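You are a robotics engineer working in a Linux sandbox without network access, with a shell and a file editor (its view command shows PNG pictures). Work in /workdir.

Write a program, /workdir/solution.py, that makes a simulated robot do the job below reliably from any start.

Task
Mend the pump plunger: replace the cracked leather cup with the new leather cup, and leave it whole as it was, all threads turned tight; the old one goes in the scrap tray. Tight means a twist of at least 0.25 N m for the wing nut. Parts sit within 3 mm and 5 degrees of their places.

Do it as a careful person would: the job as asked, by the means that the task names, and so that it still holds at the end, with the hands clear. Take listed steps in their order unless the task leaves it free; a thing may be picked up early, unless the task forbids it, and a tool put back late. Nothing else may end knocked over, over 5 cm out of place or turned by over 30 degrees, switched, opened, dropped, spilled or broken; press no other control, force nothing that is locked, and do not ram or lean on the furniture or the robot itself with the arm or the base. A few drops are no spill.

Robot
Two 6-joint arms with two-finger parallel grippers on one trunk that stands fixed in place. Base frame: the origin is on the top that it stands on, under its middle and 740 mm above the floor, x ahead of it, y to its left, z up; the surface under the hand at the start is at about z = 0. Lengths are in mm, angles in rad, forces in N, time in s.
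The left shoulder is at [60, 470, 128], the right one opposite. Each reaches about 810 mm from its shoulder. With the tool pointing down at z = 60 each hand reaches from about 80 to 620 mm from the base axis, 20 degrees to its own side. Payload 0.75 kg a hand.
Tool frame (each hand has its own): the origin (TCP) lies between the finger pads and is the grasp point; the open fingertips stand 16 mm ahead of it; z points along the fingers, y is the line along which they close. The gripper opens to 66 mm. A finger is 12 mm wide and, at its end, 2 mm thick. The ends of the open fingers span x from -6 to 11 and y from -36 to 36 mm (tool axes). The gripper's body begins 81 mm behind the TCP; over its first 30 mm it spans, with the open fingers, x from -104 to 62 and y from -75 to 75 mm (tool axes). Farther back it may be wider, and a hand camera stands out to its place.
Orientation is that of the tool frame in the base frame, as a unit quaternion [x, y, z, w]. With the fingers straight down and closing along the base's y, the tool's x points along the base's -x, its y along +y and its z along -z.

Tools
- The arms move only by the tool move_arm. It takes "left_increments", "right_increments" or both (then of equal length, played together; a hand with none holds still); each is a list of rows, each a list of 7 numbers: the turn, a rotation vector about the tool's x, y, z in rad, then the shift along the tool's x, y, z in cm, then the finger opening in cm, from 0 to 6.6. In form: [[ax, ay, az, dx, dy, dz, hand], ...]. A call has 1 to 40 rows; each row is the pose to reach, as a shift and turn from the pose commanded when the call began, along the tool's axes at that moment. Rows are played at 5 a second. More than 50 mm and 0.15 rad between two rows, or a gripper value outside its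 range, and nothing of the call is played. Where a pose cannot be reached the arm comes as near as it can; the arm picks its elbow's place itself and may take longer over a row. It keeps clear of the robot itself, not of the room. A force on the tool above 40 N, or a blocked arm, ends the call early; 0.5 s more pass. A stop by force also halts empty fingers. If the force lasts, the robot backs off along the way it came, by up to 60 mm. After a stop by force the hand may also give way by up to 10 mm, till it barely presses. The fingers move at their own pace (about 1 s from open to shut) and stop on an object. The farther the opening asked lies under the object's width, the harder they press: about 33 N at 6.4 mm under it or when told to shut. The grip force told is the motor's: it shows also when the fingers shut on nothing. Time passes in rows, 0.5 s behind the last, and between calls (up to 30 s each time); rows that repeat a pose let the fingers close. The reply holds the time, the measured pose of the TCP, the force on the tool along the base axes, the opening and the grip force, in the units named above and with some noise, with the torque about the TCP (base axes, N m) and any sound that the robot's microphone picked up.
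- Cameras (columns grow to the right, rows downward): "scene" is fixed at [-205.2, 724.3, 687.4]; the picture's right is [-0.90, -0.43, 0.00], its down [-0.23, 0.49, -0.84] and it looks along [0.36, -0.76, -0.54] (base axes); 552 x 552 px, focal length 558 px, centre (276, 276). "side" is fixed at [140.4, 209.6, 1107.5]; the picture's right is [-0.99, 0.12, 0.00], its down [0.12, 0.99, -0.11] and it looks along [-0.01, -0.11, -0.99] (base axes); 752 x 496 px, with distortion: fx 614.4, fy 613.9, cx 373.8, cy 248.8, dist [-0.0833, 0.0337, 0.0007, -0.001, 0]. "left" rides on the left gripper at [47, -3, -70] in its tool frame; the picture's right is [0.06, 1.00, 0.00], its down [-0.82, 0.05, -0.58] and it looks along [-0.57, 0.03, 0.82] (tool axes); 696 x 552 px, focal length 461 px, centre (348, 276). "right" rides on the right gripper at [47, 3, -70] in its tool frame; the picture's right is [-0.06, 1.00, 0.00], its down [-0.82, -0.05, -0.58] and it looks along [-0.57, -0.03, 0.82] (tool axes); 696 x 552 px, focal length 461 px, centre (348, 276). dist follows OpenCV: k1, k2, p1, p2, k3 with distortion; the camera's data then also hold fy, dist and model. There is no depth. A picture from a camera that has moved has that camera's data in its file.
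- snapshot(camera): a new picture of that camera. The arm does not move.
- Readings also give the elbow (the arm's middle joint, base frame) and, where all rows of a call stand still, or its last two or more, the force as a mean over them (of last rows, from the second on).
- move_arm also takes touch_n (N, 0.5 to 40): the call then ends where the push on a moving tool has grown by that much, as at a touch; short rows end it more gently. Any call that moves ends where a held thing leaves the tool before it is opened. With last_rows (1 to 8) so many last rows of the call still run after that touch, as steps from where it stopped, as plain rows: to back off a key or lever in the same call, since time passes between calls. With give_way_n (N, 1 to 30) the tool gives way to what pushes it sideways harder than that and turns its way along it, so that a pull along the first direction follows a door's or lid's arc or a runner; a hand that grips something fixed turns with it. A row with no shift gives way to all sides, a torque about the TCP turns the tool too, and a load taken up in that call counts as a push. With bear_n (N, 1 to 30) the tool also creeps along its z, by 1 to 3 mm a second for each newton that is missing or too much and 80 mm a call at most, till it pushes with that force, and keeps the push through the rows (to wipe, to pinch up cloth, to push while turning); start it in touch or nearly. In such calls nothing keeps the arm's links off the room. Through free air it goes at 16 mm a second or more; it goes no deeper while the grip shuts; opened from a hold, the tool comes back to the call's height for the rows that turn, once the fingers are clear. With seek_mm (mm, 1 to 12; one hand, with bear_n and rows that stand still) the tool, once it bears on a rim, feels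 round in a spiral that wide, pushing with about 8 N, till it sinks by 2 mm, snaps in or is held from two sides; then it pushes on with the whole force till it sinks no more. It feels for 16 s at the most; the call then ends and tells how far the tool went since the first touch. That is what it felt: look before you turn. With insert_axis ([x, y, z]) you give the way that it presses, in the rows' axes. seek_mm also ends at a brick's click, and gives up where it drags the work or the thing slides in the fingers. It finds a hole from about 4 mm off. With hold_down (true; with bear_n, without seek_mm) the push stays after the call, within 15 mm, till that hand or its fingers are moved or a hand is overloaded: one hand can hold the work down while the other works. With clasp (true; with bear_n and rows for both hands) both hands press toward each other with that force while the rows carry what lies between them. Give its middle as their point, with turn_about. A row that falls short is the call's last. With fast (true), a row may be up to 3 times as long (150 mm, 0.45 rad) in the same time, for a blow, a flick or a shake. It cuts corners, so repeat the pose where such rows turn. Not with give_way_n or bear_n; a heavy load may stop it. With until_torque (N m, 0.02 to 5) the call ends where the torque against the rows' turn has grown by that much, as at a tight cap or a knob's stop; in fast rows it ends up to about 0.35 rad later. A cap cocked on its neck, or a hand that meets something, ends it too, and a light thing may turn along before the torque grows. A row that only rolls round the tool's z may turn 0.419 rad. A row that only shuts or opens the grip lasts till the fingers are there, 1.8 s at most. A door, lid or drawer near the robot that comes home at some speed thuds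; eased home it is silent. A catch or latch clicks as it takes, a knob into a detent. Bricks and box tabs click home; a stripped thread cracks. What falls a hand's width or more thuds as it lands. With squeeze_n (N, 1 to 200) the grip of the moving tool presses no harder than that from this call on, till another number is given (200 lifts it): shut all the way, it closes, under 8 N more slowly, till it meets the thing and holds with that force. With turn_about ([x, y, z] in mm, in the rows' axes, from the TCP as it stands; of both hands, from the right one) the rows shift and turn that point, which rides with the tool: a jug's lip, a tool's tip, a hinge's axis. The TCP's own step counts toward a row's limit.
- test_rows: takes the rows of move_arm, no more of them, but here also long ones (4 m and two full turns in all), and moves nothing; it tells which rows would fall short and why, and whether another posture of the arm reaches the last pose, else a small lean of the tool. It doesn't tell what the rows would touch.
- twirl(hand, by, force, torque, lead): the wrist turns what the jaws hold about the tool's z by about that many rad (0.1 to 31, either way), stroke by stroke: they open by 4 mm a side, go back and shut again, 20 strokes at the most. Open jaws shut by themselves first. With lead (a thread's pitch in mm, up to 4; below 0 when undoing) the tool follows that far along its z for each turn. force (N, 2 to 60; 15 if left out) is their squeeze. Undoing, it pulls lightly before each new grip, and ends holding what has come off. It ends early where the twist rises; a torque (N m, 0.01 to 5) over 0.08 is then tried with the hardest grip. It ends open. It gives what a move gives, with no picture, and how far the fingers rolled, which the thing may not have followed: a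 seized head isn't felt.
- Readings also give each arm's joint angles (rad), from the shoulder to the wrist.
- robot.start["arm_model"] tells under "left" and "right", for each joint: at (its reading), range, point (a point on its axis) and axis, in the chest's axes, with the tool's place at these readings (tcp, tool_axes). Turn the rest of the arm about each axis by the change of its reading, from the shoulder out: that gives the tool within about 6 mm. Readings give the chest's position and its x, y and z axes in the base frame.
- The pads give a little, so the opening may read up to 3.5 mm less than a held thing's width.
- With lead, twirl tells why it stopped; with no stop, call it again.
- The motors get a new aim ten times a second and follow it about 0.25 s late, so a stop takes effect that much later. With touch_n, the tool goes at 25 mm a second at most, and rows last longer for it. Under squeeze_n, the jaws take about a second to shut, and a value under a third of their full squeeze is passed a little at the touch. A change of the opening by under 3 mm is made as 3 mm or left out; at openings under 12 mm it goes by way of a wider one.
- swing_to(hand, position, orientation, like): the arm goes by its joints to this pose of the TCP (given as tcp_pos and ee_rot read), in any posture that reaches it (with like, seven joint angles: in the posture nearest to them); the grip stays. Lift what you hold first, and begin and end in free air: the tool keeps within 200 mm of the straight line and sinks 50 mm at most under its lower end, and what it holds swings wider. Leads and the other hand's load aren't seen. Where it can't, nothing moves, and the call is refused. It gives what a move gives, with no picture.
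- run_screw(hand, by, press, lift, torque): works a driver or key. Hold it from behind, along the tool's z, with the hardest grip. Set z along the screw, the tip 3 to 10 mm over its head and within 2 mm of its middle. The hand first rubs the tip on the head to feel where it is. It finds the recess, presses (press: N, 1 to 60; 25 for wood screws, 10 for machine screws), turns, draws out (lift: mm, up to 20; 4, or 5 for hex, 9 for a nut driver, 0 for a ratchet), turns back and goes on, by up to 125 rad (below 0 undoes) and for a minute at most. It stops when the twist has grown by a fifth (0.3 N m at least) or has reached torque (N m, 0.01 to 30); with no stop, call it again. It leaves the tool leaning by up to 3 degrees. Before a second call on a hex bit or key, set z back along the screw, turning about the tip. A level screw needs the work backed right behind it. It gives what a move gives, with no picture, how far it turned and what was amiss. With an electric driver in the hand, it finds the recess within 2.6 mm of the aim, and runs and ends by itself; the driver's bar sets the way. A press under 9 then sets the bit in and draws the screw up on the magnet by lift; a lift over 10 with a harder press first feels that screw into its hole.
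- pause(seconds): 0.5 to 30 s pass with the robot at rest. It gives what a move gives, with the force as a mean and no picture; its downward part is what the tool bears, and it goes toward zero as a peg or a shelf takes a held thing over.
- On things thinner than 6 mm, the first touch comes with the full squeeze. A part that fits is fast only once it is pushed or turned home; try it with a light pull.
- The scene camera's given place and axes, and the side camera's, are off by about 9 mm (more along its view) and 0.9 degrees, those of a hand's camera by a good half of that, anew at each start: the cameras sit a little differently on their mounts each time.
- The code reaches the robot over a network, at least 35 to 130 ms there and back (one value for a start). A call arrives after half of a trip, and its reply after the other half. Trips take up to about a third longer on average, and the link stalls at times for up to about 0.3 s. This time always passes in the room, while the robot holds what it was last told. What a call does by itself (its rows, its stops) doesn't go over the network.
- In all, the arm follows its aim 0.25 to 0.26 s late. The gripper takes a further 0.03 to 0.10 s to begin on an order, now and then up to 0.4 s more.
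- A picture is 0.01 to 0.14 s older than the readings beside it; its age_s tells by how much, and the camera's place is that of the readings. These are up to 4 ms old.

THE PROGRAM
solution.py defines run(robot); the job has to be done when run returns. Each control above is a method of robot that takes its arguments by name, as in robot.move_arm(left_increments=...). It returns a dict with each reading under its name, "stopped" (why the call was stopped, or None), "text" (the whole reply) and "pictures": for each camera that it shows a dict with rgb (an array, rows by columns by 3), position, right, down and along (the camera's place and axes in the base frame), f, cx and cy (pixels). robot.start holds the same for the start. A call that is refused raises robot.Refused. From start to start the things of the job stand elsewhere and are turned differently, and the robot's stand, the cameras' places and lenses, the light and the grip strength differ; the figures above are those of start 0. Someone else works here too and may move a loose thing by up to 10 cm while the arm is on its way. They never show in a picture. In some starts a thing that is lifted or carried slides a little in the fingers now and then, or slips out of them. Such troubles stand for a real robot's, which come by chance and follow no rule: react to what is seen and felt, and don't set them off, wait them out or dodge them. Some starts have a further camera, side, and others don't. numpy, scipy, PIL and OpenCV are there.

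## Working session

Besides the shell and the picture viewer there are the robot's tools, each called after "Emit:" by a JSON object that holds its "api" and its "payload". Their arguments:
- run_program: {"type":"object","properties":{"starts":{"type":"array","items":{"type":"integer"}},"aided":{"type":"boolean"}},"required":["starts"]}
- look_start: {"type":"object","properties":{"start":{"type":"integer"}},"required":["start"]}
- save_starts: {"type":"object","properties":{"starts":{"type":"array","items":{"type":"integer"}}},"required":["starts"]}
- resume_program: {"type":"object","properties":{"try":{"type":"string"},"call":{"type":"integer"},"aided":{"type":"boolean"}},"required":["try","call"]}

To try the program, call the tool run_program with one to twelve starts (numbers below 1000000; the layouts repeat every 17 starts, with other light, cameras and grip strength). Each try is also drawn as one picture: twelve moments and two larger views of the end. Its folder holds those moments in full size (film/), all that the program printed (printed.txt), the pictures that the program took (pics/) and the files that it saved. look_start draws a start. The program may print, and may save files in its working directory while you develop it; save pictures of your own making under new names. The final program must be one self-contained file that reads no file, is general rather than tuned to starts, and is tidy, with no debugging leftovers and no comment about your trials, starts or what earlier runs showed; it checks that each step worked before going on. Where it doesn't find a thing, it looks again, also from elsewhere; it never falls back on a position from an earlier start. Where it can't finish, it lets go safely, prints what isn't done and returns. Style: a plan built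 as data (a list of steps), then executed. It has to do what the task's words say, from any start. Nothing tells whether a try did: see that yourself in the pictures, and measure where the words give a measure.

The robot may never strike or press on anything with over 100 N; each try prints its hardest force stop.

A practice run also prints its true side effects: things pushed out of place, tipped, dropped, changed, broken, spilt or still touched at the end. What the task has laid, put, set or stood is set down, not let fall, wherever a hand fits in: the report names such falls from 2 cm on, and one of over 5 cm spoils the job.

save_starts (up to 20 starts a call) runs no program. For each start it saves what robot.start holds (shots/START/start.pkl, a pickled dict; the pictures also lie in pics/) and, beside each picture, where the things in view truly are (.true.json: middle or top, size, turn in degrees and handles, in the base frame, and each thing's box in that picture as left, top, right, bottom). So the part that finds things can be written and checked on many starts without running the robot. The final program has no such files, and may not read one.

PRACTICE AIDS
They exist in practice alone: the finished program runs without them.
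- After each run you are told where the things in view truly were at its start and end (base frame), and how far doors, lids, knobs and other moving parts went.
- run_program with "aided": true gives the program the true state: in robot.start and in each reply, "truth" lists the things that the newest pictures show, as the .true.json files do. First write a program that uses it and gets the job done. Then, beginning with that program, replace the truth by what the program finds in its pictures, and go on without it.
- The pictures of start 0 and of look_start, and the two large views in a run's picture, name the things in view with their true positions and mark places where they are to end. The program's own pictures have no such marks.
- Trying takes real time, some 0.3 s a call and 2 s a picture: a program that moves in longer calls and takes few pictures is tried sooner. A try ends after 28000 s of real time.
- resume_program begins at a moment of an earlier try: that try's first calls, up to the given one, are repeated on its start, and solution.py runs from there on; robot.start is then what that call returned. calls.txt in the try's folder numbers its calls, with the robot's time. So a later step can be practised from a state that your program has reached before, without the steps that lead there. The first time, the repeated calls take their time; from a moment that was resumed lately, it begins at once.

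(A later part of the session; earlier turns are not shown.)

```bash
cd /workdir; cat src/d_arm.py src/e_space.py
```

```text
# ---------------------------------------------------------------- an arm

JOINTS = [0, 1, 3, 4, 5, 6]
# Spread of an arm's unknown errors: joint offsets, sag of shoulder and elbow
# per N m, turn and shift of the camera's mount, shift of the whole arm.
ERROR_SPREAD = np.r_[np.array([1, 1, 1, 2.5, 2.5, 2.5, 0.12, 0.12, 0.35, 0.35, 0.35]) * DEG, 4, 4, 4, 1, 1, 1]
FRICTION = np.array([0.15, 0.65, 0.45, 0.25, 0.25, 0.1]) * DEG
# Balls (x, y, z, radius) in the tool frame that cover the open hand.
HAND = np.array([(2, side * y, z, radius) for side in (-1, 1)
                 for y, z, radius in ((35, 9, 8), (42, -10, 12), (47, -42, 17), (42, -112, 42))]
                + [(-70, 0, -112, 42), (47, 0, -88, 24), (0, 0, -180, 45)], float)
FULL_STRETCH = 0.985
MOST_ROLL = 2.85
OPEN = 66.0


class Arm:
    """One arm. Its poses are true ones: readings corrected by what its camera has seen."""

    def __init__(self, robot, side):
        self.robot, self.side = robot, side
        start = robot.start
        model = start["arm_model"][side]
        chest = np.array(start["chest position"], float)
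        self.zero = np.array(model["at"])[JOINTS]
        self.limits = np.array(model["range"])[JOINTS]
        self.points = np.array(model["point"])[JOINTS] + chest
        self.axes = np.array(model["axis"])[JOINTS]
        self.axes /= np.linalg.norm(self.axes, axis=1)[:, None]
        self.tool = Rotation.from_matrix(np.transpose(model["tool_axes"])).as_matrix(), model["tcp"] + chest
        self.shoulder = self.points[1]
        self.upper, self.fore, self.hand = np.linalg.norm(np.diff([*self.points[[1, 2, 4]], self.tool[1]], axis=0), axis=1)
        self.inward = -np.sign(self.shoulder[1])
        self.sense = -np.sign(self.axes[5] @ self.tool[0][:, 2])
        self.errors = np.zeros(len(ERROR_SPREAD))
        sign = 1 if side == "left" else -1
        axes = [[0.06 * sign, 0.9982, 0], [-0.8167, 0.0492 * sign, -0.575], [-0.574, 0.0345 * sign, 0.8182]]
        self.mount = Rotation.from_matrix(np.transpose(axes)).as_matrix(), np.array([47.2, -2.87 * sign, -70.2])
        self.read(start)
        self.aim = self.q.copy()
        self.grip = self.opening
        self.lag = np.column_stack([np.zeros(6), FRICTION])
        self.lag_doubt = np.array([np.diag([0.4 * DEG, 0.4 * f]) ** 2 for f in FRICTION])
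        self.camera_offsets = []
        self.sightings = []
        self.finger_edges = []
        self.held = self.hold = self.width = self.lost = None

    # -- kinematics

    def chain(self, q):
        R, shift, points, axes = np.eye(3), np.zeros(3), [], []
        for axis, point, angle in zip(self.axes, self.points, q - self.zero):
            points.append(R @ point + shift)
            axes.append(R @ axis)
            step = turn(axis * angle)
            shift = R @ (point - step @ point) + shift
            R = R @ step
        return R @ self.tool[0], R @ self.tool[1] + shift, np.array(points), np.array(axes)

    def jacobian(self, q):
        R, p, points, axes = self.chain(q)
        return R, p, np.vstack([axes.T, np.cross(axes, p - points).T])

    def joints_for(self, R, p, q):
        """Joint angles near q that give this pose by the arm's own model, or None."""
        q = q.copy()
        for _ in range(40):
            R_now, p_now, J = self.jacobian(q)
            step = np.linalg.lstsq(J, np.r_[turn_of(R @ R_now.T), p - p_now], rcond=None)[0]
            q += step * min(1, 0.3 / max(abs(step).max(), 1e-9))
            if abs(step).max() < 1e-6:
                return q if np.all((q > self.limits[:, 0]) & (q < self.limits[:, 1])) else None
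        return None

    def bent(self, q, errors):
        """How far each joint truly stands from its reading."""
        _, _, points, axes = self.chain(q)
        levers = [np.cross(points[4] - points[j], -UP) @ axes[j] for j in (1, 2)]
        loads = np.array(levers) * [0.015, 0.014] - [6.0, 4.3] * np.sign(levers)
        return errors[:6] + np.r_[0, errors[6:8] * loads, 0, 0, 0]

    def tool_pose(self, q, errors):
        R, p = self.chain(q + self.bent(q, errors))[:2]
        return R, p + errors[14:17]

    def camera_mount(self, errors):
        return turn(errors[8:11]) @ self.mount[0], self.mount[1] + errors[11:14]

    def camera_pose(self, q, errors):
        R, p = self.tool_pose(q, errors)
        R_mount, p_mount = self.camera_mount(errors)
        return R @ R_mount, p + R @ p_mount

    def readings_for(self, R, p, near):
        """The joint readings at which the tool truly has this pose, or None."""
        q = self.joints_for(R, p - self.errors[14:17], near)
        return None if q is None else q - self.bent(q, self.errors)

    def stretch(self, p):
        """The share of its length that the arm needs to stand upright at p."""
        return np.linalg.norm(p + UP * self.hand - self.shoulder) / (self.upper + self.fore)

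    def roll(self, yaw, p):
        """The wrist's roll; it is zero with the camera toward the shoulder."""
        return wrap(yaw - bearing(self.shoulder - p))

    def yaw_for(self, roll, p):
        return bearing(self.shoulder - p) + roll

    def orientation(self, yaw, p):
        """Tool axes with the fingers down, leaning outward only as far as the reach demands."""
        out = p - self.shoulder
        span, longest = np.linalg.norm(out), FULL_STRETCH * (self.upper + self.fore)
        lean = np.arcsin(out[2] / span) + np.arcsin(np.clip(
            (span ** 2 + self.hand ** 2 - longest ** 2) / (2 * self.hand * span), -1, 1))
        down = np.column_stack([heading(yaw), heading(yaw - np.pi / 2), -UP])
        return turn(heading(bearing(out) - np.pi / 2) * max(lean, 0)) @ down

    def body(self, yaw, p):
        """Balls that cover the hand, the forearm and the upper arm's outer half."""
        R = self.orientation(yaw, p)
        wrist = p - self.hand * R[:, 2]
        span = np.linalg.norm(wrist - self.shoulder)
        way = (wrist - self.shoulder) / span
        along = (self.upper ** 2 - self.fore ** 2 + span ** 2) / (2 * span)
        across = (UP - way * way[2]) / np.hypot(*way[:2])
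        elbow = self.shoulder + way * along + across * np.sqrt(max(self.upper ** 2 - along ** 2, 0))
        links = np.vstack([np.linspace(wrist, elbow, 6), np.linspace(elbow, self.shoulder, 6)[1:3]])
        return np.vstack([np.c_[HAND[:, :3] @ R.T + p, HAND[:, 3]], np.c_[links, np.full(len(links), 42)]])

    @property
    def pose(self):
        return self.tool_pose(self.q, self.errors)

    @property
    def position(self):
        return self.pose[1]

    @property
    def yaw(self):
        return bearing(self.pose[0][:, 0])

    # -- readings

    def read(self, reply):
        self.reply = reply
        self.opening = reply[self.side + "_opening"]
        self.squeeze = reply[self.side + "_grasp_force"]
        self.force = np.array(reply[self.side + "_ft_force"], float)
        self.moment = np.array(reply[self.side + "_moment"], float)
        self.read_pose = (Rotation.from_quat(reply[self.side + "_ee_rot"]).as_matrix(),
                          np.array(reply[self.side + "_tcp_pos"], float))
        q = np.array(reply[self.side + "_joint angles"])[JOINTS]
        R, p, J = self.jacobian(q)
        noise = np.array([6e-4] * 3 + [0.08] * 3 + [6e-4] * 6)
        gaps = np.r_[turn_of(self.read_pose[0] @ R.T), self.read_pose[1] - p, np.zeros(6)]
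        self.q = q + np.linalg.lstsq(np.vstack([J, np.eye(6)]) / noise[:, None], gaps / noise, rcond=None)[0]

    def look(self):
        """A picture from the hand; it also shows anew how the held part sits in the fingers."""
        view = View(self.robot.snapshot(camera=self.side)["pictures"][self.side])
        R = view.pose[0] @ self.mount[0].T
        p = view.pose[1] - R @ self.mount[1]
        self.camera_offsets.append(p - self.read_pose[1])
        q = self.joints_for(R, p - np.median(self.camera_offsets, 0), self.q)
        self.q = view.q = self.q if q is None else q
        if not self.finger_edges and self.opening > 50:
            self.sight_fingers(view)
        view.pose = self.camera_mount(self.errors)
        for corners in fingers(self.opening):
            root, tip, heel, back = view.project(corners)
            side = 0 if root[0] < tip[0] else view.size[0]
            view.hide([(side, min(root[1], 290)), root, tip, heel, heel + 3 * (back - heel), (side, 2000)])
        if self.held:
            self.sight_hold(view)
        view.pose = self.camera_pose(view.q, self.errors)
        return view

    def sight_hold(self, view):
        shape = squeezed(self.held, self.opening)
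        guesses = [self.hold._replace(p=self.hold.p + [x, 0, z]) for x in range(-6, 7) for z in (-3, 0, 3, 6)]
        fit = view.match(shape, guesses, [2, 0.3, 2, 0.01, 0.1, 0.1 * (self.held == NUT)], 1.2, 6)
        self.hold = fit if fit.share > 0.55 else self.hold._replace(share=0.0)
        for points, _ in placed(shape, self.hold.R, self.hold.p):
            view.hide(cv2.convexHull(view.project(points).astype(np.float32)))

    # -- calibration

    def sight_fingers(self, view):
        """Find where the camera sits on the hand from the fingers' outline."""
        points, ways = [], []
        for corners, side in zip(fingers(self.opening), (-1, 1)):
            for a, b, first, last, count in ((1, 0, 0.05, 0.5, 25), (1, 2, 0.2, 0.8, 8), (2, 3, 0.05, 0.8, 25)):
                points += [corners[a] + (corners[b] - corners[a]) * t for t in np.linspace(first, last, count)]
                ways += [(corners[b] - corners[a]) * side * (1 if b == 0 else -1)] * count
        points, ways = np.array(points), np.array(ways)

        def outline(mount):
            pixels = view.lens.project(mount, points)
            along = view.lens.project(mount, points + 0.01 * ways) - pixels
            return pixels, along[:, ::-1] * [1, -1] / np.linalg.norm(along, axis=1)[:, None]

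        dark = cv2.GaussianBlur(np.minimum(view.signals["dark"], -5.0), (0, 0), 2)
        pixels, normals = outline(self.mount)
        shifts = np.mgrid[-14:14.1:1, -14:14.1:1, -16:16.1:2].reshape(3, -1).T
        pixels = view.lens.project(self.mount, points[::3] - shifts[:, None])
        contrast = (view.sample(dark, pixels - 6 * normals[::3], -5.5)
                    - view.sample(dark, pixels + 6 * normals[::3], -5.5))
        errors = self.errors.copy()
        errors[11:14] = shifts[np.clip(contrast, -0.3, 0.3).sum(1).argmax()]
        for reach in (12, 6, 3):
            pixels, normals = outline(self.camera_mount(errors))
            pixels, good = view.nearest_edge("dark", pixels, normals, reach)
            good &= view.shows(pixels)
            edges = Edges(points[good], pixels[good], normals[good], None, len(points))
            errors = robust_fit(lambda e: (edges.gaps(view.lens, self.camera_mount(e)), edges.weights),
                                errors, ERROR_SPREAD, np.zeros(len(errors)), reach / 4)
        if np.sum(abs(edges.gaps(view.lens, self.camera_mount(errors))) < 1) > 0.6 * len(points):
            self.finger_edges.append((view.lens, edges))
            self.errors[8:14] = errors[8:14]

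    def calibrate(self, vise, settled):
        """Fit the arm's errors to all sightings of the vise; returns the vise's pose, refined unless settled."""
        count = len(self.errors)

        def residuals(x):
            errors, R, p = x[:count], turn(UP * x[-1]), np.r_[x[count:-1], 0]
            parts = [(edges.gaps(lens, self.camera_mount(errors)), edges.weights) for lens, edges in self.finger_edges]
            parts += [(edges.gaps(lens, self.camera_pose(q, errors), edges.points @ R.T + p), edges.weights)
                      for lens, q, edges in self.sightings]
            return tuple(map(np.concatenate, zip(*parts)))

        x = np.r_[self.errors, vise.p[:2], vise.yaw]
        spread = np.r_[ERROR_SPREAD, np.array([40, 40, 0.3]) * (1e-4 if settled else 1)]
        centre = np.r_[np.zeros(count), x[count:]]
        for scale in (30, 5, 1):
            x = robust_fit(residuals, x, spread, centre, scale, 2)
        self.errors = x[:count]
        return vise if settled else upright(np.r_[x[count:-1], 0], x[-1])

    # -- motion

    def send(self, rows, **options):
        rows = [[float(value) for value in (*row, self.grip / 10)] for row in rows]
        reply = self.robot.move_arm(**{self.side + "_increments": rows}, **options)
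        self.read(reply)
        if reply["stopped"] or "bear_n" in options:
            self.aim = self.q.copy()
            self.lag_doubt[:, 0, 0] += (0.6 * DEG) ** 2
        if self.held and (self.opening < self.width - 6 or "left the tool" in (reply["stopped"] or "")):
            self.lost, self.held = self.held, None
            raise Trouble("the %s left the fingers" % self.lost)
        return reply["stopped"]

    def play(self, aims, **options):
        """One call through these commanded joint angles; returns why it was stopped, if it was."""
        R0, p0 = self.chain(self.aim)[:2]
        poses = [self.chain(q)[:2] for q in aims]
        self.aim = np.array(aims[-1])
        return self.send([(*turn_of(R0.T @ R), *(R0.T @ (p - p0) / 10)) for R, p in poses], **options)

    def spin(self, angle, step=0.4, **options):
        """Turn the wrist alone, anticlockwise as seen from above."""
        self.aim = self.aim + np.eye(6)[5] * self.sense * angle
        turns = np.linspace(0, -angle, int(np.ceil(abs(angle) / step)) + 1)[1:]
        return self.send([(0, 0, part, 0, 0, 0) for part in turns], **options)

    def shut(self, force):
        self.grip = 0.0
        self.play([self.aim], squeeze_n=force)

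    def open(self):
        self.grip, self.held = OPEN, None
        self.play([self.aim])

    def poses(self, waypoints, step):
        """(yaw, position) along straight lines through these pairs, the wrist rolling evenly."""
        poses = [(self.yaw, self.position)]
        for to_yaw, to_p in waypoints:
            yaw, p = poses[-1]
            roll, to_roll = self.roll(yaw, p), self.roll(to_yaw, to_p)
            count = int(np.ceil(max(1, np.linalg.norm(to_p - p) / step, abs(to_roll - roll) / 0.13)))
            poses += [(self.yaw_for(roll + (to_roll - roll) * t, p + (to_p - p) * t), p + (to_p - p) * t)
                      for t in np.arange(1, count + 1) / count]
        return poses[1:]

    def move(self, *waypoints, step=30.0, rest=1, free=True):
        """Go through these (yaw, position) pairs, each joint led by the lag that its friction gives it."""
        poses = self.poses(waypoints, step)
        aims, start, before, q, way = [self.aim], self.q, self.q, self.q, np.zeros(6)
        for yaw, p in poses:
            q = self.readings_for(self.orientation(yaw, p), p, q)
            if q is None:
                raise Trouble("the %s arm cannot reach %s" % (self.side, np.round(p)))
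            moving = abs(q - before) > 0.06 * DEG
            way = np.where(moving, np.sign(q - before), way)
            before = np.where(moving, q, before)
            lead, wanted = self.aim - self.q, self.lag[:, 0] + way * self.lag[:, 1]
            stuck = free & (len(poses) == 1) & (way * (lead - wanted) > 0)
            aims += self.rows_between(aims[-1], q + np.where(stuck, lead, wanted))
        aims += [aims[-1]] * rest
        for first in range(1, len(aims), 40):
            stopped = self.play(aims[first:first + 40])
            if stopped:
                raise Trouble("the %s arm met something (%s)" % (self.side, stopped))
        if free:
            self.learn_lag(np.where(abs(self.q - start) > 0.15 * DEG, way, 0))

    def rows_between(self, first, last):
        (R0, p0), (R1, p1) = self.chain(first)[:2], self.chain(last)[:2]
        count = max(1, np.linalg.norm(turn_of(R0.T @ R1)) / 0.143, np.linalg.norm(p1 - p0) / 45)
        return list(np.linspace(first, last, int(np.ceil(count)) + 1)[1:])

    def learn_lag(self, way):
        """Per joint, filter the steady lag and the friction's share of it."""
        for j in np.flatnonzero(way):
            h = np.array([1, way[j]])
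            doubt = self.lag_doubt[j] + np.diag([0.06 * DEG, 0.01 * DEG]) ** 2
            gain = doubt @ h / (h @ doubt @ h + (0.15 * DEG) ** 2)
            self.lag[j] += gain * (self.aim[j] - self.q[j] - h @ self.lag[j])
            self.lag[j, 1] = np.clip(self.lag[j, 1], 0.3 * FRICTION[j], 3 * FRICTION[j])
            self.lag_doubt[j] = doubt - np.outer(gain, h @ doubt)

    def settle(self, yaw, p, level=0.6, height=1.5, tries=6):
        """Correct the resting pose till it is this near; tells whether it got there."""
        for left in range(tries, -1, -1):
            if apart(self.position, p) < level and abs(self.position[2] - p[2]) < height:
                return True
            if left:
                self.move((yaw, p), rest=0)
        return False


# ---------------------------------------------------------------- the room for the arms

class Prism(namedtuple("Prism", "p yaw half radius top")):
    """An upright obstacle over a rectangle with round corners."""

    def gaps(self, points):
        local = abs((points[..., :2] - self.p[:2]) @ turn(UP * self.yaw)[:2, :2]) - self.half
        side = np.linalg.norm(np.maximum(local, 0), axis=-1) - self.radius
        above = points[..., 2] - self.top
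        return np.where((side > 0) & (above > 0), np.hypot(side, above), np.maximum(side, above))


def post(p, radius, top):
    return Prism(p, 0.0, (0, 0), radius, top)


class Space:
    """Known things as prisms, and all else on the table as cells that no picture has shown empty."""

    CELL = 10.0
    CORNER = np.array([-500.0, -800.0, 0.0])
    SIZE = (131, 161, 29)

    def __init__(self, arms):
        self.floor = self.CORNER + self.CELL * np.dstack([*np.indices(self.SIZE[:2]), np.zeros(self.SIZE[:2])])
        self.empty = np.zeros(self.SIZE, bool)
        self.known = np.zeros(self.SIZE[:2], bool)
        self.things = {}
        self.distance = None
        self.put("mast", post(np.zeros(3), 55, 80), post(np.zeros(3), 28, 1000))
        for arm in arms:
            self.put(arm.side + " base", post(arm.shoulder, 110, 20), post(arm.shoulder, 70, 170))
            self.things[arm] = [Prism(arm.shoulder + [90, 0, 0], 0.0, (170, 0), 100, 700)]

    def put(self, name, *prisms):
        self.things[name] = prisms
        for prism in prisms:
            self.known |= prism.gaps(self.floor) < 25
        self.distance = None

    def carve(self, view):
        """Cells through which the picture shows the table are empty."""
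        index = np.nonzero(~self.empty)
        points = self.CORNER + self.CELL * np.transpose(index)
        pixels = view.project(points)
        wood = cv2.erode(view.colours["wood"] * (view.hidden == 0), np.ones((5, 5), np.uint8))
        self.empty[index] = ((points - view.pose[1]) @ view.pose[0][:, 2] > 30) & (view.sample(wood, pixels) > 0.5)
        self.distance = None

    def bare(self):
        """The table's top, where a picture has shown it free."""
        labels = ndimage.label(ndimage.binary_opening(self.empty[..., 0], np.ones((3, 3))))[0]
        return (labels > 0) & np.isin(labels, labels[self.known])

    def unknown(self):
        """Cells over the table that may belong to something else."""
        table = np.zeros(self.SIZE[:2], np.uint8)
        cv2.fillConvexPoly(table, cv2.convexHull(np.argwhere((self.bare() | self.known).T).astype(np.int32)), 1)
        covered = ndimage.binary_opening((table > 0) & ~self.empty[..., 0] & ~self.known, np.ones((3, 3)))
        return covered[..., None] & ~self.empty

    def gaps(self, balls, ignore=()):
        """How far each ball (x, y, z, radius) is from the nearest obstacle."""
        if self.distance is None:
            solid = self.unknown() & self.empty.any()
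            self.distance = ndimage.distance_transform_edt(~solid) if solid.any() else np.full(self.SIZE, 99.0)
        index = np.moveaxis((balls[..., :3] - self.CORNER) / self.CELL, -1, 0)
        level = ndimage.map_coordinates(self.distance, index, order=1, mode="nearest")
        gaps = self.CELL * np.hypot(level, np.maximum(index[2] - self.SIZE[2] + 1, 0))
        for name, prisms in self.things.items():
            if name not in ignore:
                gaps = np.min([gaps] + [prism.gaps(balls) for prism in prisms], 0)
        return gaps - balls[..., 3]

    def clearances(self, arm, poses, ignore=()):
        return self.gaps(np.array([arm.body(*pose) for pose in poses]), (arm, *ignore)).min(1)

    def best_yaw(self, arm, p, yaws=None, ignore=()):
        """(yaw, clearance) of the hand at p: clear of things first, with the least roll second."""
        yaws = arm.yaw_for(np.arange(-165, 166, 15) * DEG, p) if yaws is None else np.array(yaws)
        gaps = self.clearances(arm, [(yaw, p) for yaw in yaws], ignore)
        rolls = abs(arm.roll(yaws, p))
        slants = np.array([abs(arm.orientation(yaw, p)[2, 1]) for yaw in yaws])
        best = np.argmax(np.minimum(gaps, 30) - 3 * rolls - 200 * slants - 1000 * (rolls > MOST_ROLL))
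        return yaws[best], gaps[best]

    def route(self, arm, yaw, goal):
        """Waypoints up, across and down to the goal: the shortest way that keeps clear."""
        start = arm.position
        roll = (arm.roll(arm.yaw, start) + arm.roll(yaw, goal)) / 2
        across = heading(bearing(goal - start) + np.pi / 2)
        routes = []
        for level in sorted({max(start[2], goal[2], z) for z in (0, 130, 220, 325)}):
            for aside in (0, 80, -80, 170, -170):
                middle = at_height((start + goal) / 2 + aside * across, level)
                waypoints = [(arm.yaw, at_height(start, level)), (arm.yaw_for(roll, middle), middle),
                             (yaw, at_height(goal, level)), (yaw, goal)]
                poses = [(arm.yaw, start)] + arm.poses(waypoints, 25)
                gaps = self.clearances(arm, poses)
                gone = np.r_[0, np.cumsum(np.linalg.norm(np.diff([p for _, p in poses], axis=0), axis=1))]
                wanted = np.minimum(30, np.minimum(gaps[0] + gone / 3, gaps[-1] + (gone[-1] - gone) / 3))
                strain = max(arm.stretch(p) for _, p in poses) - max(arm.stretch(start), arm.stretch(goal), 1)
                routes.append((gone[-1] + 40 * max(wanted - gaps) + 3000 * max(strain, 0), waypoints))
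        return min(routes, key=lambda route: route[0])[1]

    def parking(self, arms, near):
        """A bare place near a point, with room for the hand of each of these arms."""
        room = ndimage.distance_transform_edt(self.bare() | self.known & ~self.unknown()[..., 0]) * self.CELL
        for name, prisms in self.things.items():
            if name not in arms:
                room = np.min([room] + [prism.gaps(self.floor) for prism in prisms], 0)
        cost = np.linalg.norm(self.floor - at_height(near, 0), axis=2) - 3 * np.minimum(room, 80)
        for arm in arms:
            reach = np.linalg.norm(self.floor - at_height(arm.shoulder, 0), axis=2)
            cost += 4 * np.maximum(reach - 480, 0) + 4 * np.maximum(230 - reach, 0) + 1e4 * (reach > 580)
        cost += 1e4 * ((room < 45) | ~ndimage.binary_erosion(self.bare(), iterations=3))
        while cost.min() < 5e3:
            place = self.floor[np.unravel_index(cost.argmin(), cost.shape)]
            if all(self.best_yaw(arm, place + UP * 19, ignore=arms)[1] > 15 for arm in arms):
                return place
            cost += 1e4 * (np.linalg.norm(self.floor - place, axis=2) < 25)
        raise Trouble("no free place on the table")
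```

```bash
cd /workdir; cat src/f_job.py; cat dev/trace.py dev/only_survey.py dev/devlog.py dev/mk.sh
```

```text
# ---------------------------------------------------------------- the job

GRIP_HEIGHT = 18.5    # of the TCP over a part's underside; the fingertips end just above that
HOVER = 62.0          # of the TCP over the table, to look at a part before gripping it
OVER_ROD = 212.0      # of the TCP, with a held part clear of the stud
HIGH = 325.0          # of the TCP, clear of all that stands on the table
HUB_FLAT = 22.5 * DEG
TIGHT = 0.45          # N m beyond the wrist's friction: the 0.25 asked for, with a margin
TIGHT_ENOUGH = 0.35
MIDDLE = np.array([200.0, 0.0, 0.0])


class Job:
    def __init__(self, robot):
        self.robot = robot
        self.arms = [Arm(robot, "left"), Arm(robot, "right")]
        self.space = Space(self.arms)
        self.vise = None
        self.vise_guesses = self.guess_vise()
        self.stack = [OLD_CUP, PLATE, COLLAR, NUT]
        self.places = {}
        self.last_seen = {}
        self.mistaken = []
        self.camera_poses = {}

    # -- moving about

    def nearest(self, p):
        return min(self.arms, key=lambda arm: apart(arm.shoulder, p))

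    def travel(self, arm, yaw, goal):
        arm.move(*self.space.route(arm, yaw, goal))

    def rise(self, arm):
        over_rod = self.vise and apart(arm.position, self.vise.p) < 60
        height = OVER_ROD if over_rod else HOVER
        if arm.position[2] < height - 5:
            arm.move((arm.yaw, at_height(arm.position, height)), step=8 if arm.held else 20, free=not arm.held)

    def park(self, arm):
        home = at_height(arm.shoulder + [240, 0, 0], HIGH)
        if np.linalg.norm(arm.position - home) > 40:
            self.travel(arm, arm.yaw_for(0, home), home)

    def use(self, arm):
        """Clear the other arm away, and calibrate this one if that is still to do."""
        for other in self.arms:
            if other is not arm:
                self.park(other)
        if self.vise and len(arm.sightings) < 3:
            self.calibrate(arm)
        return arm

    def face(self, arm, target, roll, height):
        """Bring the camera to look at a point, from about this side."""
        turns = np.arange(-3.0, 3.1, 0.2)
        back = 0.55 * (height + 70 - target[2]) - 47
        poses = [(yaw, at_height(target + heading(yaw) * back, height)) for yaw in arm.yaw_for(roll + turns, target)]
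        strain = [600 * max(arm.stretch(p) - FULL_STRETCH, 0) + max(170 - apart(p, arm.shoulder), 0)
                  + 1000 * (abs(arm.roll(yaw, p)) > MOST_ROLL) for yaw, p in poses]
        merit = np.minimum(self.space.clearances(arm, poses), 35) - 10 * abs(turns) - strain
        self.travel(arm, *poses[merit.argmax()])

    # -- finding things

    def fixed_views(self):
        views = {name: View(self.robot.snapshot(camera=name)["pictures"][name])
                 for name in self.robot.start["pictures"] if name not in ("left", "right")}
        for name, view in views.items():
            if name not in self.camera_poses:
                seen = view.find_vise(self.stack, self.vise.p, [self.vise.yaw], 0.015)
                if seen.share > 0.65:
                    view.anchor(seen, self.vise)
                    self.camera_poses[name] = view.pose
            if name in self.camera_poses:
                view.pose = self.camera_poses[name]
                self.space.carve(view)
        return list(views.values())

    def scan(self):
        """Pictures from both hands of all that they can reach."""
        for arm in self.arms:
            for reach, roll in ((430, 0), (180, 2.6)):
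                for angle in (70, 105, 35, 0, -35):
                    target = at_height(arm.shoulder + heading(arm.inward * angle * DEG) * reach, 0)
                    self.face(self.use(arm), target, roll, HIGH)
                    yield arm.look()

    def guess_vise(self):
        """Poses of the vise as one picture after another suggests them."""
        pictures = sorted(self.robot.start["pictures"].items(), key=lambda item: item[0] in ("left", "right"))
        for views in ((View(picture) for _, picture in pictures), self.scan()):
            for view in views:
                for _, place in view.spot_vise(MIDDLE, 700):
                    fit = view.find_vise(self.stack, place, np.arange(0, 360, 15) * DEG, 0.05)
                    turned = view.find_vise(self.stack, place, [fit.yaw + np.pi], 0.05)
                    fit = max(fit, turned, key=view.handle_share)
                    if fit.share > 0.65 and view.handle_share(fit) > 0.05:
                        yield upright(at_height(fit.p, 0), fit.yaw)

    def sight_vise(self, arm):
        """Take a picture, and sharpen the arm's calibration by the vise in it."""
        view, shape = arm.look(), vise_shape(self.stack)
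        if len(arm.sightings) < 3:
            fit = view.find_vise(self.stack, self.vise.p, [self.vise.yaw], 0.07)
        else:
            fit = view.match(shape, [self.vise], [3, 3, 3, 0.012, 0.012, 0.012], 4)
        if fit.share > 0.55:
            edges = view.edges(placed(shape, fit.R, fit.p), 2.5)
            edges.points = (edges.points - fit.p) @ fit.R
            arm.sightings = arm.sightings[:5] + arm.sightings[5:][-3:] + [(view.lens, view.q, edges)]
            self.vise = arm.calibrate(self.vise, settled="vise" in self.space.things)
            view.pose = arm.camera_pose(view.q, arm.errors)
        return view

    def calibrate(self, arm):
        """Look at the vise from three sides; returns the pictures."""
        views = []
        for roll in (0, 1.3, -1.3, 0.6, -0.6):
            if len(arm.sightings) < 3:
                self.face(arm, self.vise.p + UP * 30, roll, HIGH)
                views.append(self.sight_vise(arm))
        if len(arm.sightings) < 3:
            raise Trouble("the %s hand's camera does not find the vise" % arm.side)
        for view in views:
            view.pose = arm.camera_pose(view.q, arm.errors)
            self.space.carve(view)
        return views

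    def spot(self, name, views, near, reach):
        """Find a loose thing in these pictures and note its place; None if they do not show it."""
        if name == TRAY:
            fits = [fit for fit in [find_tray(views, near, reach)] if fit.share > 0.3]
        else:
            taken = [fit.p for other, fit in self.places.items() if other not in (name, TRAY)] + self.mistaken
            fits = [fit for view in views for fit in view.find(name, near, reach)
                    if all(apart(fit.p, p) > 20 for p in taken)]
        if not fits:
            return None
        fit = self.places[name] = max(fits, key=lambda fit: fit.share)
        self.space.put(name, Prism(fit.p, fit.yaw, (65, 50), 10, 28) if name == TRAY else post(fit.p, *KINDS[name].bulk))
        return fit

    def forget(self, name, near):
        self.places.pop(name, None)
        self.space.things.pop(name, None)
        self.last_seen[name] = at_height(near, 0)

    def locate(self, name):
        """Where a loose thing is; if that is not known, look for it from ever more places."""
        def viewpoints():
            yield self.fixed_views()
            arm = self.nearest(near)
            for roll in (0, 2.1, -2.1):
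                self.face(self.use(arm), near, roll, 240)
                yield [arm.look()]
            yield from ([view] for view in self.scan())

        if name not in self.places:
            near = self.last_seen.get(name, self.vise.p)
            if not any(self.spot(name, views, near, 200) or self.spot(name, views, MIDDLE, 750)
                       for views in viewpoints()):
                self.mistaken.clear()
                raise Trouble("the %s is nowhere to be seen" % name)
        return self.places[name]

    def look_at_rod(self, arm, roll=0.0):
        """A picture from just over the stud; a held part is kept out of the way."""
        yaw = arm.yaw_for(roll, self.vise.p)
        self.travel(arm, yaw, at_height(self.vise.p + heading(yaw) * (-24 if arm.held else 10), OVER_ROD))
        return self.sight_vise(arm)

    def sight_nut(self, arm):
        """The nut's pose on the stud."""
        guesses = [upright(self.vise.p + UP * z, yaw) for z in (151, 155, 159) for yaw in np.arange(0, 180, 12) * DEG]
        for roll in (np.clip(arm.roll(arm.yaw, arm.position), -0.5, 0.5), 1.3, -1.3):
            fit = self.look_at_rod(arm, roll).match(KINDS[NUT].shape, guesses, [0.5, 0.5, 3, 0, 0, 0.2], 2.5, 5)
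            if fit.share > 0.5:
                return fit
        raise Trouble("no wing nut shows on the stud")

    def shows_on_rod(self, arm, name):
        """Whether this part's colour covers the top of its seat."""
        kind = KINDS[name]
        radii = (8, 9) if name == NUT else np.linspace(8, kind.bulk[0] - 2, 4)
        face = lathe(*[(radius, kind.seat + min(kind.bulk[1], 20)) for radius in radii]) + self.vise.p
        view = self.look_at_rod(arm)
        return view.sample(view.colours[kind.colour], view.project(face)).mean() > 0.4

    # -- handling parts

    def reach_down(self, arm, yaw, p):
        """Lower the open fingers round something, from exactly above."""
        above = p + UP * 28
        arm.move((yaw, above))
        arm.settle(yaw, above, height=3)
        arm.move((yaw, p), step=8, free=False)
        if arm.position[2] > p[2] + 6:
            raise Trouble("the fingers came down on something")
        arm.settle(yaw, p, level=0.8, tries=4)

    def grip(self, arm, name):
        arm.shut(KINDS[name].squeeze)
        if not KINDS[name].width[0] < arm.opening < KINDS[name].width[1]:
            raise Trouble("no proper hold on the %s" % name)

    def lift(self, arm, name, place):
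        """Raise the gripped part from its place."""
        R, p = arm.pose
        arm.held, arm.width = name, arm.opening
        arm.hold = Fit(R.T @ turn(UP * (place.yaw if name == NUT else arm.yaw)), R.T @ (place.p - p) * [1, 0, 1], 1.0)
        self.stack = [other for other in self.stack if other != name]
        self.forget(name, place.p)
        self.rise(arm)

    def pick_up(self, arm, name):
        """Take a part from the table, looking again until it lies right under the hand."""
        for _ in range(5):
            place = self.locate(name)
            if arm.stretch(place.p + UP * GRIP_HEIGHT) > FULL_STRETCH and self.nearest(place.p) is not arm:
                raise Trouble("the %s lies nearer to the other arm" % name)
            flats = [place.yaw + side * HUB_FLAT + half for side in (-1, 1) for half in (0, np.pi)]
            yaw, gap = self.space.best_yaw(arm, place.p + UP * GRIP_HEIGHT, flats if name == NUT else None, [name])
            if gap < -5:
                self.mistaken.append(place.p)
                self.forget(name, place.p)
                raise Trouble("no room for the fingers round the %s" % name)
            self.travel(self.use(arm), yaw, place.p + UP * HOVER)
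            seen = self.spot(name, [arm.look()], place.p, 120)
            if seen is None:
                self.mistaken.append(place.p)
                self.forget(name, place.p)
            elif apart(seen.p, place.p) < 10 and abs(wrap(seen.yaw - place.yaw, np.pi)) < 0.2:
                self.reach_down(arm, yaw + wrap(seen.yaw - place.yaw, np.pi), seen.p + UP * GRIP_HEIGHT)
                self.grip(arm, name)
                return self.lift(arm, name, seen)
        raise Trouble("the %s is not where it seemed to be" % name)

    def set_down(self, arm, place):
        """Put the held part down, let go only once it stands, and see it there."""
        name = arm.held
        yaw = self.space.best_yaw(arm, place + UP * GRIP_HEIGHT, ignore=[TRAY])[0]
        self.travel(arm, yaw, place + UP * HOVER)
        arm.look()
        landed = place - arm.orientation(yaw, place + UP * GRIP_HEIGHT) @ arm.hold.p
        arm.move((yaw, landed + UP * 9), step=10, free=False)
        if arm.position[2] < landed[2] + 15:
            arm.move((yaw, landed - UP * 4), step=2.5, free=False)
        if arm.position[2] > landed[2] + 7:
            raise Trouble("something is in the way under the %s" % name)
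        arm.open()
        self.forget(name, place)
        self.rise(arm)
        view = arm.look()
        self.mistaken.clear()
        if not self.spot(name, [view], place, 30):
            raise Trouble("the %s does not stand where it was set down" % name)
        return view

    def take(self, arm, name):
        """Get a part into this hand, from the rod or from the table."""
        if arm.held == name:
            return
        self.use(arm)
        if name not in self.stack:
            self.pick_up(arm, name)
        elif name == NUT:
            self.unscrew(arm)
        else:
            seat = self.vise.p + UP * KINDS[name].seat
            yaw = self.space.best_yaw(arm, seat + UP * GRIP_HEIGHT, ignore=["vise"])[0]
            self.look_at_rod(arm, arm.roll(yaw, seat))
            self.reach_down(arm, yaw, seat + UP * GRIP_HEIGHT)
            self.grip(arm, name)
            self.lift(arm, name, upright(seat))

    def fetch(self, name, goal):
        """Get a part into a hand that reaches the goal, by way of the table if one arm cannot do it all."""
        holder = next((arm for arm in self.arms if arm.held == name), None)
        if holder:
            source = at_height(holder.position, 0)
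        else:
            source = at_height(self.vise.p, 185) if name in self.stack else self.locate(name).p + UP * GRIP_HEIGHT
        arm = holder or min(self.arms, key=lambda arm: max(arm.stretch(source), arm.stretch(goal)))
        first, last = holder or self.nearest(source), self.nearest(goal)
        if max(arm.stretch(source), arm.stretch(goal)) > FULL_STRETCH - 0.005 and first is not last:
            self.take(first, name)
            self.set_down(first, self.space.parking([first, last], goal))
            arm = last
        self.take(arm, name)
        return arm

    def put_on_stud(self, arm, roll, depth):
        """Lower the held part until its bore's mouth is this far below the stud's end."""
        name = arm.held
        yaw = arm.yaw_for(roll, self.vise.p)

        def mouth_at(z):
            mouth = arm.hold.p + arm.hold.R[:, 2] * KINDS[name].mouth
            return self.vise.p + UP * z - arm.orientation(yaw, self.vise.p + UP * 185) @ mouth

        def entered():
            return arm.position[2] < mouth_at(STUD_TOP - depth / 2)[2]

        self.look_at_rod(arm, roll)
        if arm.hold.tilt > 5 * DEG or not arm.hold.share or abs(arm.hold.p[0]) > 8:
            self.set_down(arm, self.space.parking([arm], self.vise.p))
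            raise Trouble("the %s sat askew in the fingers" % name)
        arm.move((yaw, mouth_at(STUD_TOP + 9)))
        arm.settle(yaw, mouth_at(STUD_TOP + 5), level=0.4, tries=8)
        arm.move((yaw, mouth_at(STUD_TOP - max(depth, 7))), step=2, free=False)
        if not entered():
            arm.play([arm.aim] * 5, bear_n=8, seek_mm=4)
        if not entered():
            raise Trouble("the %s did not go on to the stud" % name)

    # -- turning the nut

    def reach_for_hub(self, arm, nut, way):
        """Put the fingers round the hub, placed for half turns this way; returns the hand's yaw."""
        for side in (-way, way):
            middle = wrap(arm.roll(nut.yaw + side * HUB_FLAT, nut.p) + way * np.pi / 2, np.pi)
            if abs(middle) < 1.2:
                break
        yaw = arm.yaw_for(middle - way * np.pi / 2, nut.p)
        arm.move((yaw, at_height(self.vise.p, OVER_ROD)))
        self.reach_down(arm, yaw, self.hub(nut.p[2]))
        return yaw

    def hub(self, height):
        return self.vise.p + UP * (height + GRIP_HEIGHT + 1.5)

    def regrip(self, arm, yaw, height):
        arm.open()
        arm.spin(arm.roll(yaw, self.vise.p) - arm.roll(arm.yaw, self.vise.p))
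        arm.settle(yaw, self.hub(height), level=1.5, height=2.2, tries=3)

    def thread_holds(self, arm):
        """Pull lightly on the gripped nut; if it stays, ease off again."""
        aim, start = arm.aim.copy(), arm.position
        arm.move((arm.yaw, start + UP * 8), step=3, free=False)
        if arm.position[2] > start[2] + 3:
            return False
        arm.play([aim])
        return True

    def unscrew(self, arm):
        nut = self.sight_nut(arm)
        yaw, height = self.reach_for_hub(arm, nut, 1), nut.p[2]
        for _ in range(int((THREAD_TOP - height) * 2 / PITCH) + 6):
            self.grip(arm, NUT)
            if arm.spin(np.pi):
                raise Trouble("the wing nut does not turn")
            height = min(height + PITCH / 2, THREAD_TOP)
            if height > THREAD_TOP - 1.2 and not self.thread_holds(arm):
                return self.lift(arm, NUT, upright(arm.position - UP * (GRIP_HEIGHT + 1.5), nut.yaw))
            self.regrip(arm, yaw, height)
        raise Trouble("the wing nut has not come off")

    # -- the steps

    def survey(self):
        """Find the vise, calibrate the nearer arm on it, and map the table."""
        self.vise = None
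        self.camera_poses.clear()
        self.space = Space(self.arms)
        guess = next(self.vise_guesses, None)
        if guess is None:
            raise Trouble("the vise is nowhere to be seen")
        arm = self.use(self.nearest(guess.p))
        self.vise, arm.sightings = guess, []
        views = self.calibrate(arm)
        vise = self.vise
        self.space.put("vise", post(vise.p, 30, 188), Prism(vise.p + vise.R[:, 0] * 5, vise.yaw, (81, 51), 0, 75),
                       Prism(vise.p + vise.R[:, 0] * 100, vise.yaw, (0, 55), 12, 60))
        views += self.fixed_views()
        for name in (NEW_CUP, TRAY):
            self.spot(name, views, MIDDLE, 750)
        for roll in (-1.0, 1.0):
            self.face(arm, vise.p + UP * 110, roll, 230)
            self.space.carve(self.sight_vise(arm))

    def take_off(self, name):
        self.take(self.nearest(self.vise.p), name)

    def lay_aside(self, name):
        arm = self.fetch(name, at_height(self.vise.p, 185))
        self.set_down(arm, self.space.parking([arm], self.vise.p))

    def scrap(self):
        tray = self.locate(TRAY)
        arm = self.fetch(OLD_CUP, tray.p + UP * (TRAY_FLOOR + GRIP_HEIGHT))
        yaw = self.space.best_yaw(arm, tray.p + UP * GRIP_HEIGHT, ignore=[TRAY])[0]
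        self.travel(arm, yaw, tray.p + UP * (HOVER + 30))
        seen = self.spot(TRAY, [arm.look()] + self.fixed_views(), tray.p, 130)
        if seen is None:
            self.set_down(arm, self.space.parking([arm], tray.p))
            self.forget(TRAY, tray.p)
        if seen is None or apart(seen.p, tray.p) > 15:
            raise Trouble("the scrap tray is no longer where it was")
        view = self.set_down(arm, seen.p + UP * TRAY_FLOOR)
        tray = self.spot(TRAY, [view], seen.p, 130)
        if tray is None or apart(tray.p, self.places[OLD_CUP].p) > 30:
            raise Trouble("the cracked cup does not lie in the tray")

    def fit(self, name):
        arm = self.nearest(self.vise.p)
        if name not in self.stack:
            seat = self.vise.p + UP * KINDS[name].seat
            arm = self.fetch(name, at_height(seat, 185))
            yaw = self.space.best_yaw(arm, seat + UP * GRIP_HEIGHT, ignore=["vise"])[0]
            self.put_on_stud(arm, arm.roll(yaw, seat), 10)
            seated = seat - arm.orientation(yaw, seat + UP * GRIP_HEIGHT) @ arm.hold.p
            arm.move((yaw, seated - UP * 4), step=5, free=False)
            if arm.position[2] > seated[2] + 4:
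                raise Trouble("the %s sticks on the rod" % name)
            arm.open()
            self.rise(arm)
            self.stack.append(name)
        if not self.shows_on_rod(self.use(arm), name):
            self.stack.remove(name)
            self.forget(name, self.vise.p)
            raise Trouble("the %s does not show on the rod" % name)

    def start_nut(self):
        if NUT in self.stack:
            return
        arm = self.fetch(NUT, at_height(self.vise.p, 185))
        self.put_on_stud(arm, np.pi / 2, STUD_TOP - THREAD_TOP)
        if arm.spin(-np.pi, step=0.25, until_torque=0.2):
            arm.spin(np.pi / 2 - arm.roll(arm.yaw, arm.position))
            raise Trouble("the wing nut binds at the start of the thread")
        if not self.thread_holds(arm):
            raise Trouble("the wing nut has not taken the thread")
        arm.open()
        self.rise(arm)
        self.stack.append(NUT)

    def run_down(self):
        self.start_nut()
        arm, seat = self.use(self.nearest(self.vise.p)), KINDS[NUT].seat
        nut = self.sight_nut(arm)
        yaw, height = self.reach_for_hub(arm, nut, -1), nut.p[2]
        for _ in range(int((height - seat) * 2 / PITCH) + 4):
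            self.grip(arm, NUT)
            if arm.spin(-np.pi, step=0.4 if height > seat + 2.5 else 0.15, until_torque=0.2):
                break
            height = max(height - PITCH / 2, seat)
            self.regrip(arm, yaw, height)
        arm.open()
        self.rise(arm)
        height = self.sight_nut(arm).p[2]
        if height > seat + 1.7:
            if height > nut.p[2] - 1:
                self.unscrew(arm)
            raise Trouble("the wing nut has not come down on the collar")

    def tighten(self):
        """Grip the nut by its wing tips and raise the twist in small steps."""
        arm = self.use(self.nearest(self.vise.p))
        nut = self.sight_nut(arm)
        yaw = arm.yaw_for(0.4 + wrap(arm.roll(nut.yaw + np.pi / 2, nut.p) - 0.4, np.pi), nut.p)
        arm.move((yaw + 0.1, at_height(self.vise.p, OVER_ROD)))
        frictions = []
        for _ in range(3):
            arm.spin(-0.1 / 3)
            frictions.append(arm.moment[2])
        friction = max(np.mean(frictions), 0)
        self.reach_down(arm, yaw, self.vise.p + UP * (KINDS[NUT].seat + 26))
        arm.shut(200)
        if arm.opening < 50:
            raise Trouble("no hold on the wing tips")
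        twist = most = 0.0
        for _ in range(40):
            arm.spin(-np.clip((TIGHT - twist) / 11, 0.012, 0.04))
            twist = arm.moment[2] - friction
            most = max(most, twist)
            if twist >= TIGHT or twist < most - 0.15:
                break
        arm.open()
        self.rise(arm)
        if most < TIGHT_ENOUGH:
            raise Trouble("the twist reached only %.2f N m" % most)
        print("The wing nut is tightened with %.2f N m." % most)

    def withdraw(self):
        for arm in self.arms:
            self.park(arm)

    # -- after a step has gone wrong

    def recover(self):
        """Get the hands into free air, and see whether a lost part has stayed on the rod."""
        for arm in self.arms:
            if not arm.held and arm.grip < OPEN:
                arm.open()
            self.rise(arm)
            if arm.lost:
                name, arm.lost = arm.lost, None
                self.forget(name, arm.position)
                if apart(arm.position, self.vise.p) < 40 and self.shows_on_rod(arm, name):
                    self.stack.append(name)

    def let_go(self):
        for arm in self.arms:
            if arm.held:
                self.set_down(arm, self.space.parking([arm], arm.position))


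PLAN = [
    ("find the vise", Job.survey),
    ("find the new cup", Job.locate, NEW_CUP),
    ("find the scrap tray", Job.locate, TRAY),
    ("unscrew the wing nut", Job.take_off, NUT),
    ("lay the wing nut aside", Job.lay_aside, NUT),
    ("lay the collar aside", Job.lay_aside, COLLAR),
    ("lay the follower plate aside", Job.lay_aside, PLATE),
    ("put the cracked cup in the scrap tray", Job.scrap),
    ("fit the new cup", Job.fit, NEW_CUP),
    ("fit the follower plate", Job.fit, PLATE),
    ("fit the collar", Job.fit, COLLAR),
    ("start the wing nut on its thread", Job.start_nut),
    ("run the wing nut down", Job.run_down),
    ("tighten the wing nut", Job.tighten),
    ("draw the hands back", Job.withdraw),
]
WAY_OUT = [
    ("get the hands free", Job.recover),
    ("set down what is held", Job.let_go),
    ("draw the hands back", Job.withdraw),
]


def perform(job, step, attempts):
    """Do one step, recovering between attempts; tells whether it worked."""
    what, action, *arguments = step
    for attempt in range(attempts):
        try:
            if attempt:
                job.recover()
            action(job, *arguments)
            return True
        except (Trouble, job.robot.Refused) as trouble:
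            print("Trying to %s: %s." % (what, trouble))
    return False


def run(robot):
    job = Job(robot)
    for index, step in enumerate(PLAN):
        if not perform(job, step, 7):
            for way_out in WAY_OUT:
                perform(job, way_out, 2)
            print("Not done: %s." % "; ".join(what for what, *_ in PLAN[index:]))
            return
    print("The plunger is mended.")
_TN={NUT:'wing nut',COLLAR:'spacer collar',PLATE:'follower plate',OLD_CUP:'cracked leather cup',NEW_CUP:'new leather cup',TRAY:'scrap tray'}
_J=[None]; _VIEWS={}
def _f(x):
    if isinstance(x,Fit): return 'Fit(%s yaw %.0f tilt %.1f sh %.2f)'%(x.p,x.yaw/DEG,x.tilt/DEG,x.share)
    if isinstance(x,Arm): return x.side[0].upper()
    if isinstance(x,View): return 'view'
    if isinstance(x,(list,tuple)): return '['+', '.join(map(_f,x[:4]))+']'
    if isinstance(x,float): return '%.2f'%x
    return str(x)
def _st(a):
    j=_J[0]; p=a.position
    near=j.vise is not None and apart(p,j.vise.p)<40
    return '%s%s roll %.2f F%s Mz %.2f op %.1f'%('rod+' if near else '',(p-j.vise.p if near else p).round(1),a.roll(a.yaw,p),a.force.round(),a.moment[2],a.opening)
def _truth(name):
    t=_J[0].robot.truth.get(_TN.get(name))
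    return '' if not t else ' TRUE %s z%s yaw %s tilt %s'%(t['centre'][:2],t['foot_top_z'][0],t['yaw'],t['tilt'])
def _wrap(cls,name,after=None):
    f=getattr(cls,name)
    def g(self,*a,**k):
        n0=self.robot.n if hasattr(self,'robot') else _J[0].robot.n
        try: r=f(self,*a,**k)
        except Trouble as e:
            log('#%d-%d'%(n0,_J[0].robot.n),name,_f(a)[:80],'TROUBLE',e); raise
        arm=self if isinstance(self,Arm) else next((x for x in a if isinstance(x,Arm)),None)
        log('#%d-%d'%(n0,_J[0].robot.n),name,_f(a)[:80],'->',_f(r),_st(arm) if arm and cls is not Space else '',after(self,a,r) if after else '')
        return r
    setattr(cls,name,g)
for _n in 'face reach_down grip thread_holds regrip put_on_stud shows_on_rod reach_for_hub recover park'.split(): _wrap(Job,_n)
_wrap(Job,'spot',lambda s,a,r:_truth(a[0]))
_wrap(Job,'sight_nut',lambda s,a,r:_truth(NUT))
_wrap(Job,'lift',lambda s,a,r:_f(a[0].hold))
_wrap(Job,'set_down')
_wrap(Arm,'spin')
_wrap(Arm,'sight_hold',lambda s,a,r:_f(s.hold)+_truth(s.held))
_wrap(Space,'parking')
_cal=Arm.calibrate
def _cal2(self,vise,settled):
    before=self.position; r=_cal(self,vise,settled)
    lens,q,e=self.sightings[-1]; g=e.gaps(lens,self.camera_pose(q,self.errors),e.points@r.R.T+r.p)
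    log('#%d'%self.robot.n,'  cal',self.side,'n',len(self.sightings),'pts %d/%d med %.2f'%(len(g),e.sought,np.median(abs(g))),'moved',self.position-before,'' if settled else _f(r),self.errors[:6]/DEG)
    return r
Arm.calibrate=_cal2
_route=Space.route
def _route2(self,arm,yaw,goal):
    w=_route(self,arm,yaw,goal); g=self.clearances(arm,arm.poses(w,25))
    log('#%d'%arm.robot.n,'  route',arm.side,'via',w[1][1].round(),'to',goal.round(),'roll %.2f'%arm.roll(yaw,goal),'gaps %.0f..%.0f..%.0f'%(g[0],g.min(),g[-1]),'stretch %.2f'%arm.stretch(goal))
    return w
Space.route=_route2
_perform=perform
def perform(job,step,attempts):
    _J[0]=job; log('=== #%d'%job.robot.n,step[0],'t=%s'%max(a.reply['clock'] for a in job.arms)); return _perform(job,step,attempts)
_print=print
def print(*a,**k):
    _print(*a,**k)
    if 'file' not in k: _print('PRINT',*a,file=_OUT,flush=True)
_run=run
def run(robot):
    robot=Spy(robot)
    try: _run(robot)
    except Exception:
        import traceback; log(traceback.format_exc()); raise
    finally: robot.save()
PLAN=PLAN[:3]+[("parking",lambda j:[j.space.put(n,post(j.space.parking([j.nearest(j.vise.p)],j.vise.p),*KINDS[n].bulk)) for n in (NUT,COLLAR,PLATE)])]

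# ================= development only
import pickle as _pk, time as _tm, os as _os
np.set_printoptions(precision=2, suppress=True, linewidth=220)
_OUT=open('out.txt','w'); _REC=[]
REPLAY=None
def log(*a): print(*a,file=_OUT,flush=True)
def _fat(r):
    r=dict(r)
    if r.get('pictures'): r['pictures']={k:{**p,'rgb':cv2.imdecode(p['rgb'],1)} for k,p in r['pictures'].items()}
    return r
class Spy:
    def __init__(s,robot):
        s.r=robot; s.start=robot.start; s.Refused=robot.Refused; s.n=0; s.truth={}; s.old=[]
        if REPLAY:
            s.old=_pk.load(open(REPLAY[0],'rb'))[:REPLAY[1]+1]; s.start=_fat(s.old[0][2])
        s.keep(s.start); _REC.append(('start',{},s.slim(s.start)))
    def keep(s,r):
        for t in r.get('truth') or []: s.truth[t['name']]=t
    def slim(s,r):
        r=dict(r)
        if r.get('pictures'): r['pictures']={k:{**p,'rgb':cv2.imencode('.png',p['rgb'])[1]} for k,p in r['pictures'].items()}
        return r
    def __getattr__(s,name):
        def f(**kw):
            s.n+=1
            if s.n<len(s.old):
                assert s.old[s.n][0]==name,('replay differs',s.n,name,s.old[s.n][0])
                r=_fat(s.old[s.n][2])
            else:
                try: r=getattr(s.r,name)(**kw)
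                except s.Refused as e: log('#%d REFUSED'%s.n,name,e); raise
            s.keep(r); _REC.append((name,kw,s.slim(r)))
            extra=[l for l in r['text'].split('\n') if not l.startswith(('left_','right_','chest','clock','left joints','right joints','taken','stops so far'))]
            if extra or r.get('stopped'): log('#%d'%s.n,name,'t=%s'%r.get('clock'),'|'.join(extra)[:300])
            return r
        return f
    def save(s): _pk.dump(_REC,open('rec.pkl','wb'))
#!/bin/bash
cd /workdir; cat src/*.py dev/devlog.py "$@" > solution.py; python3 -c "import ast;ast.parse(open('solution.py').read())"
```

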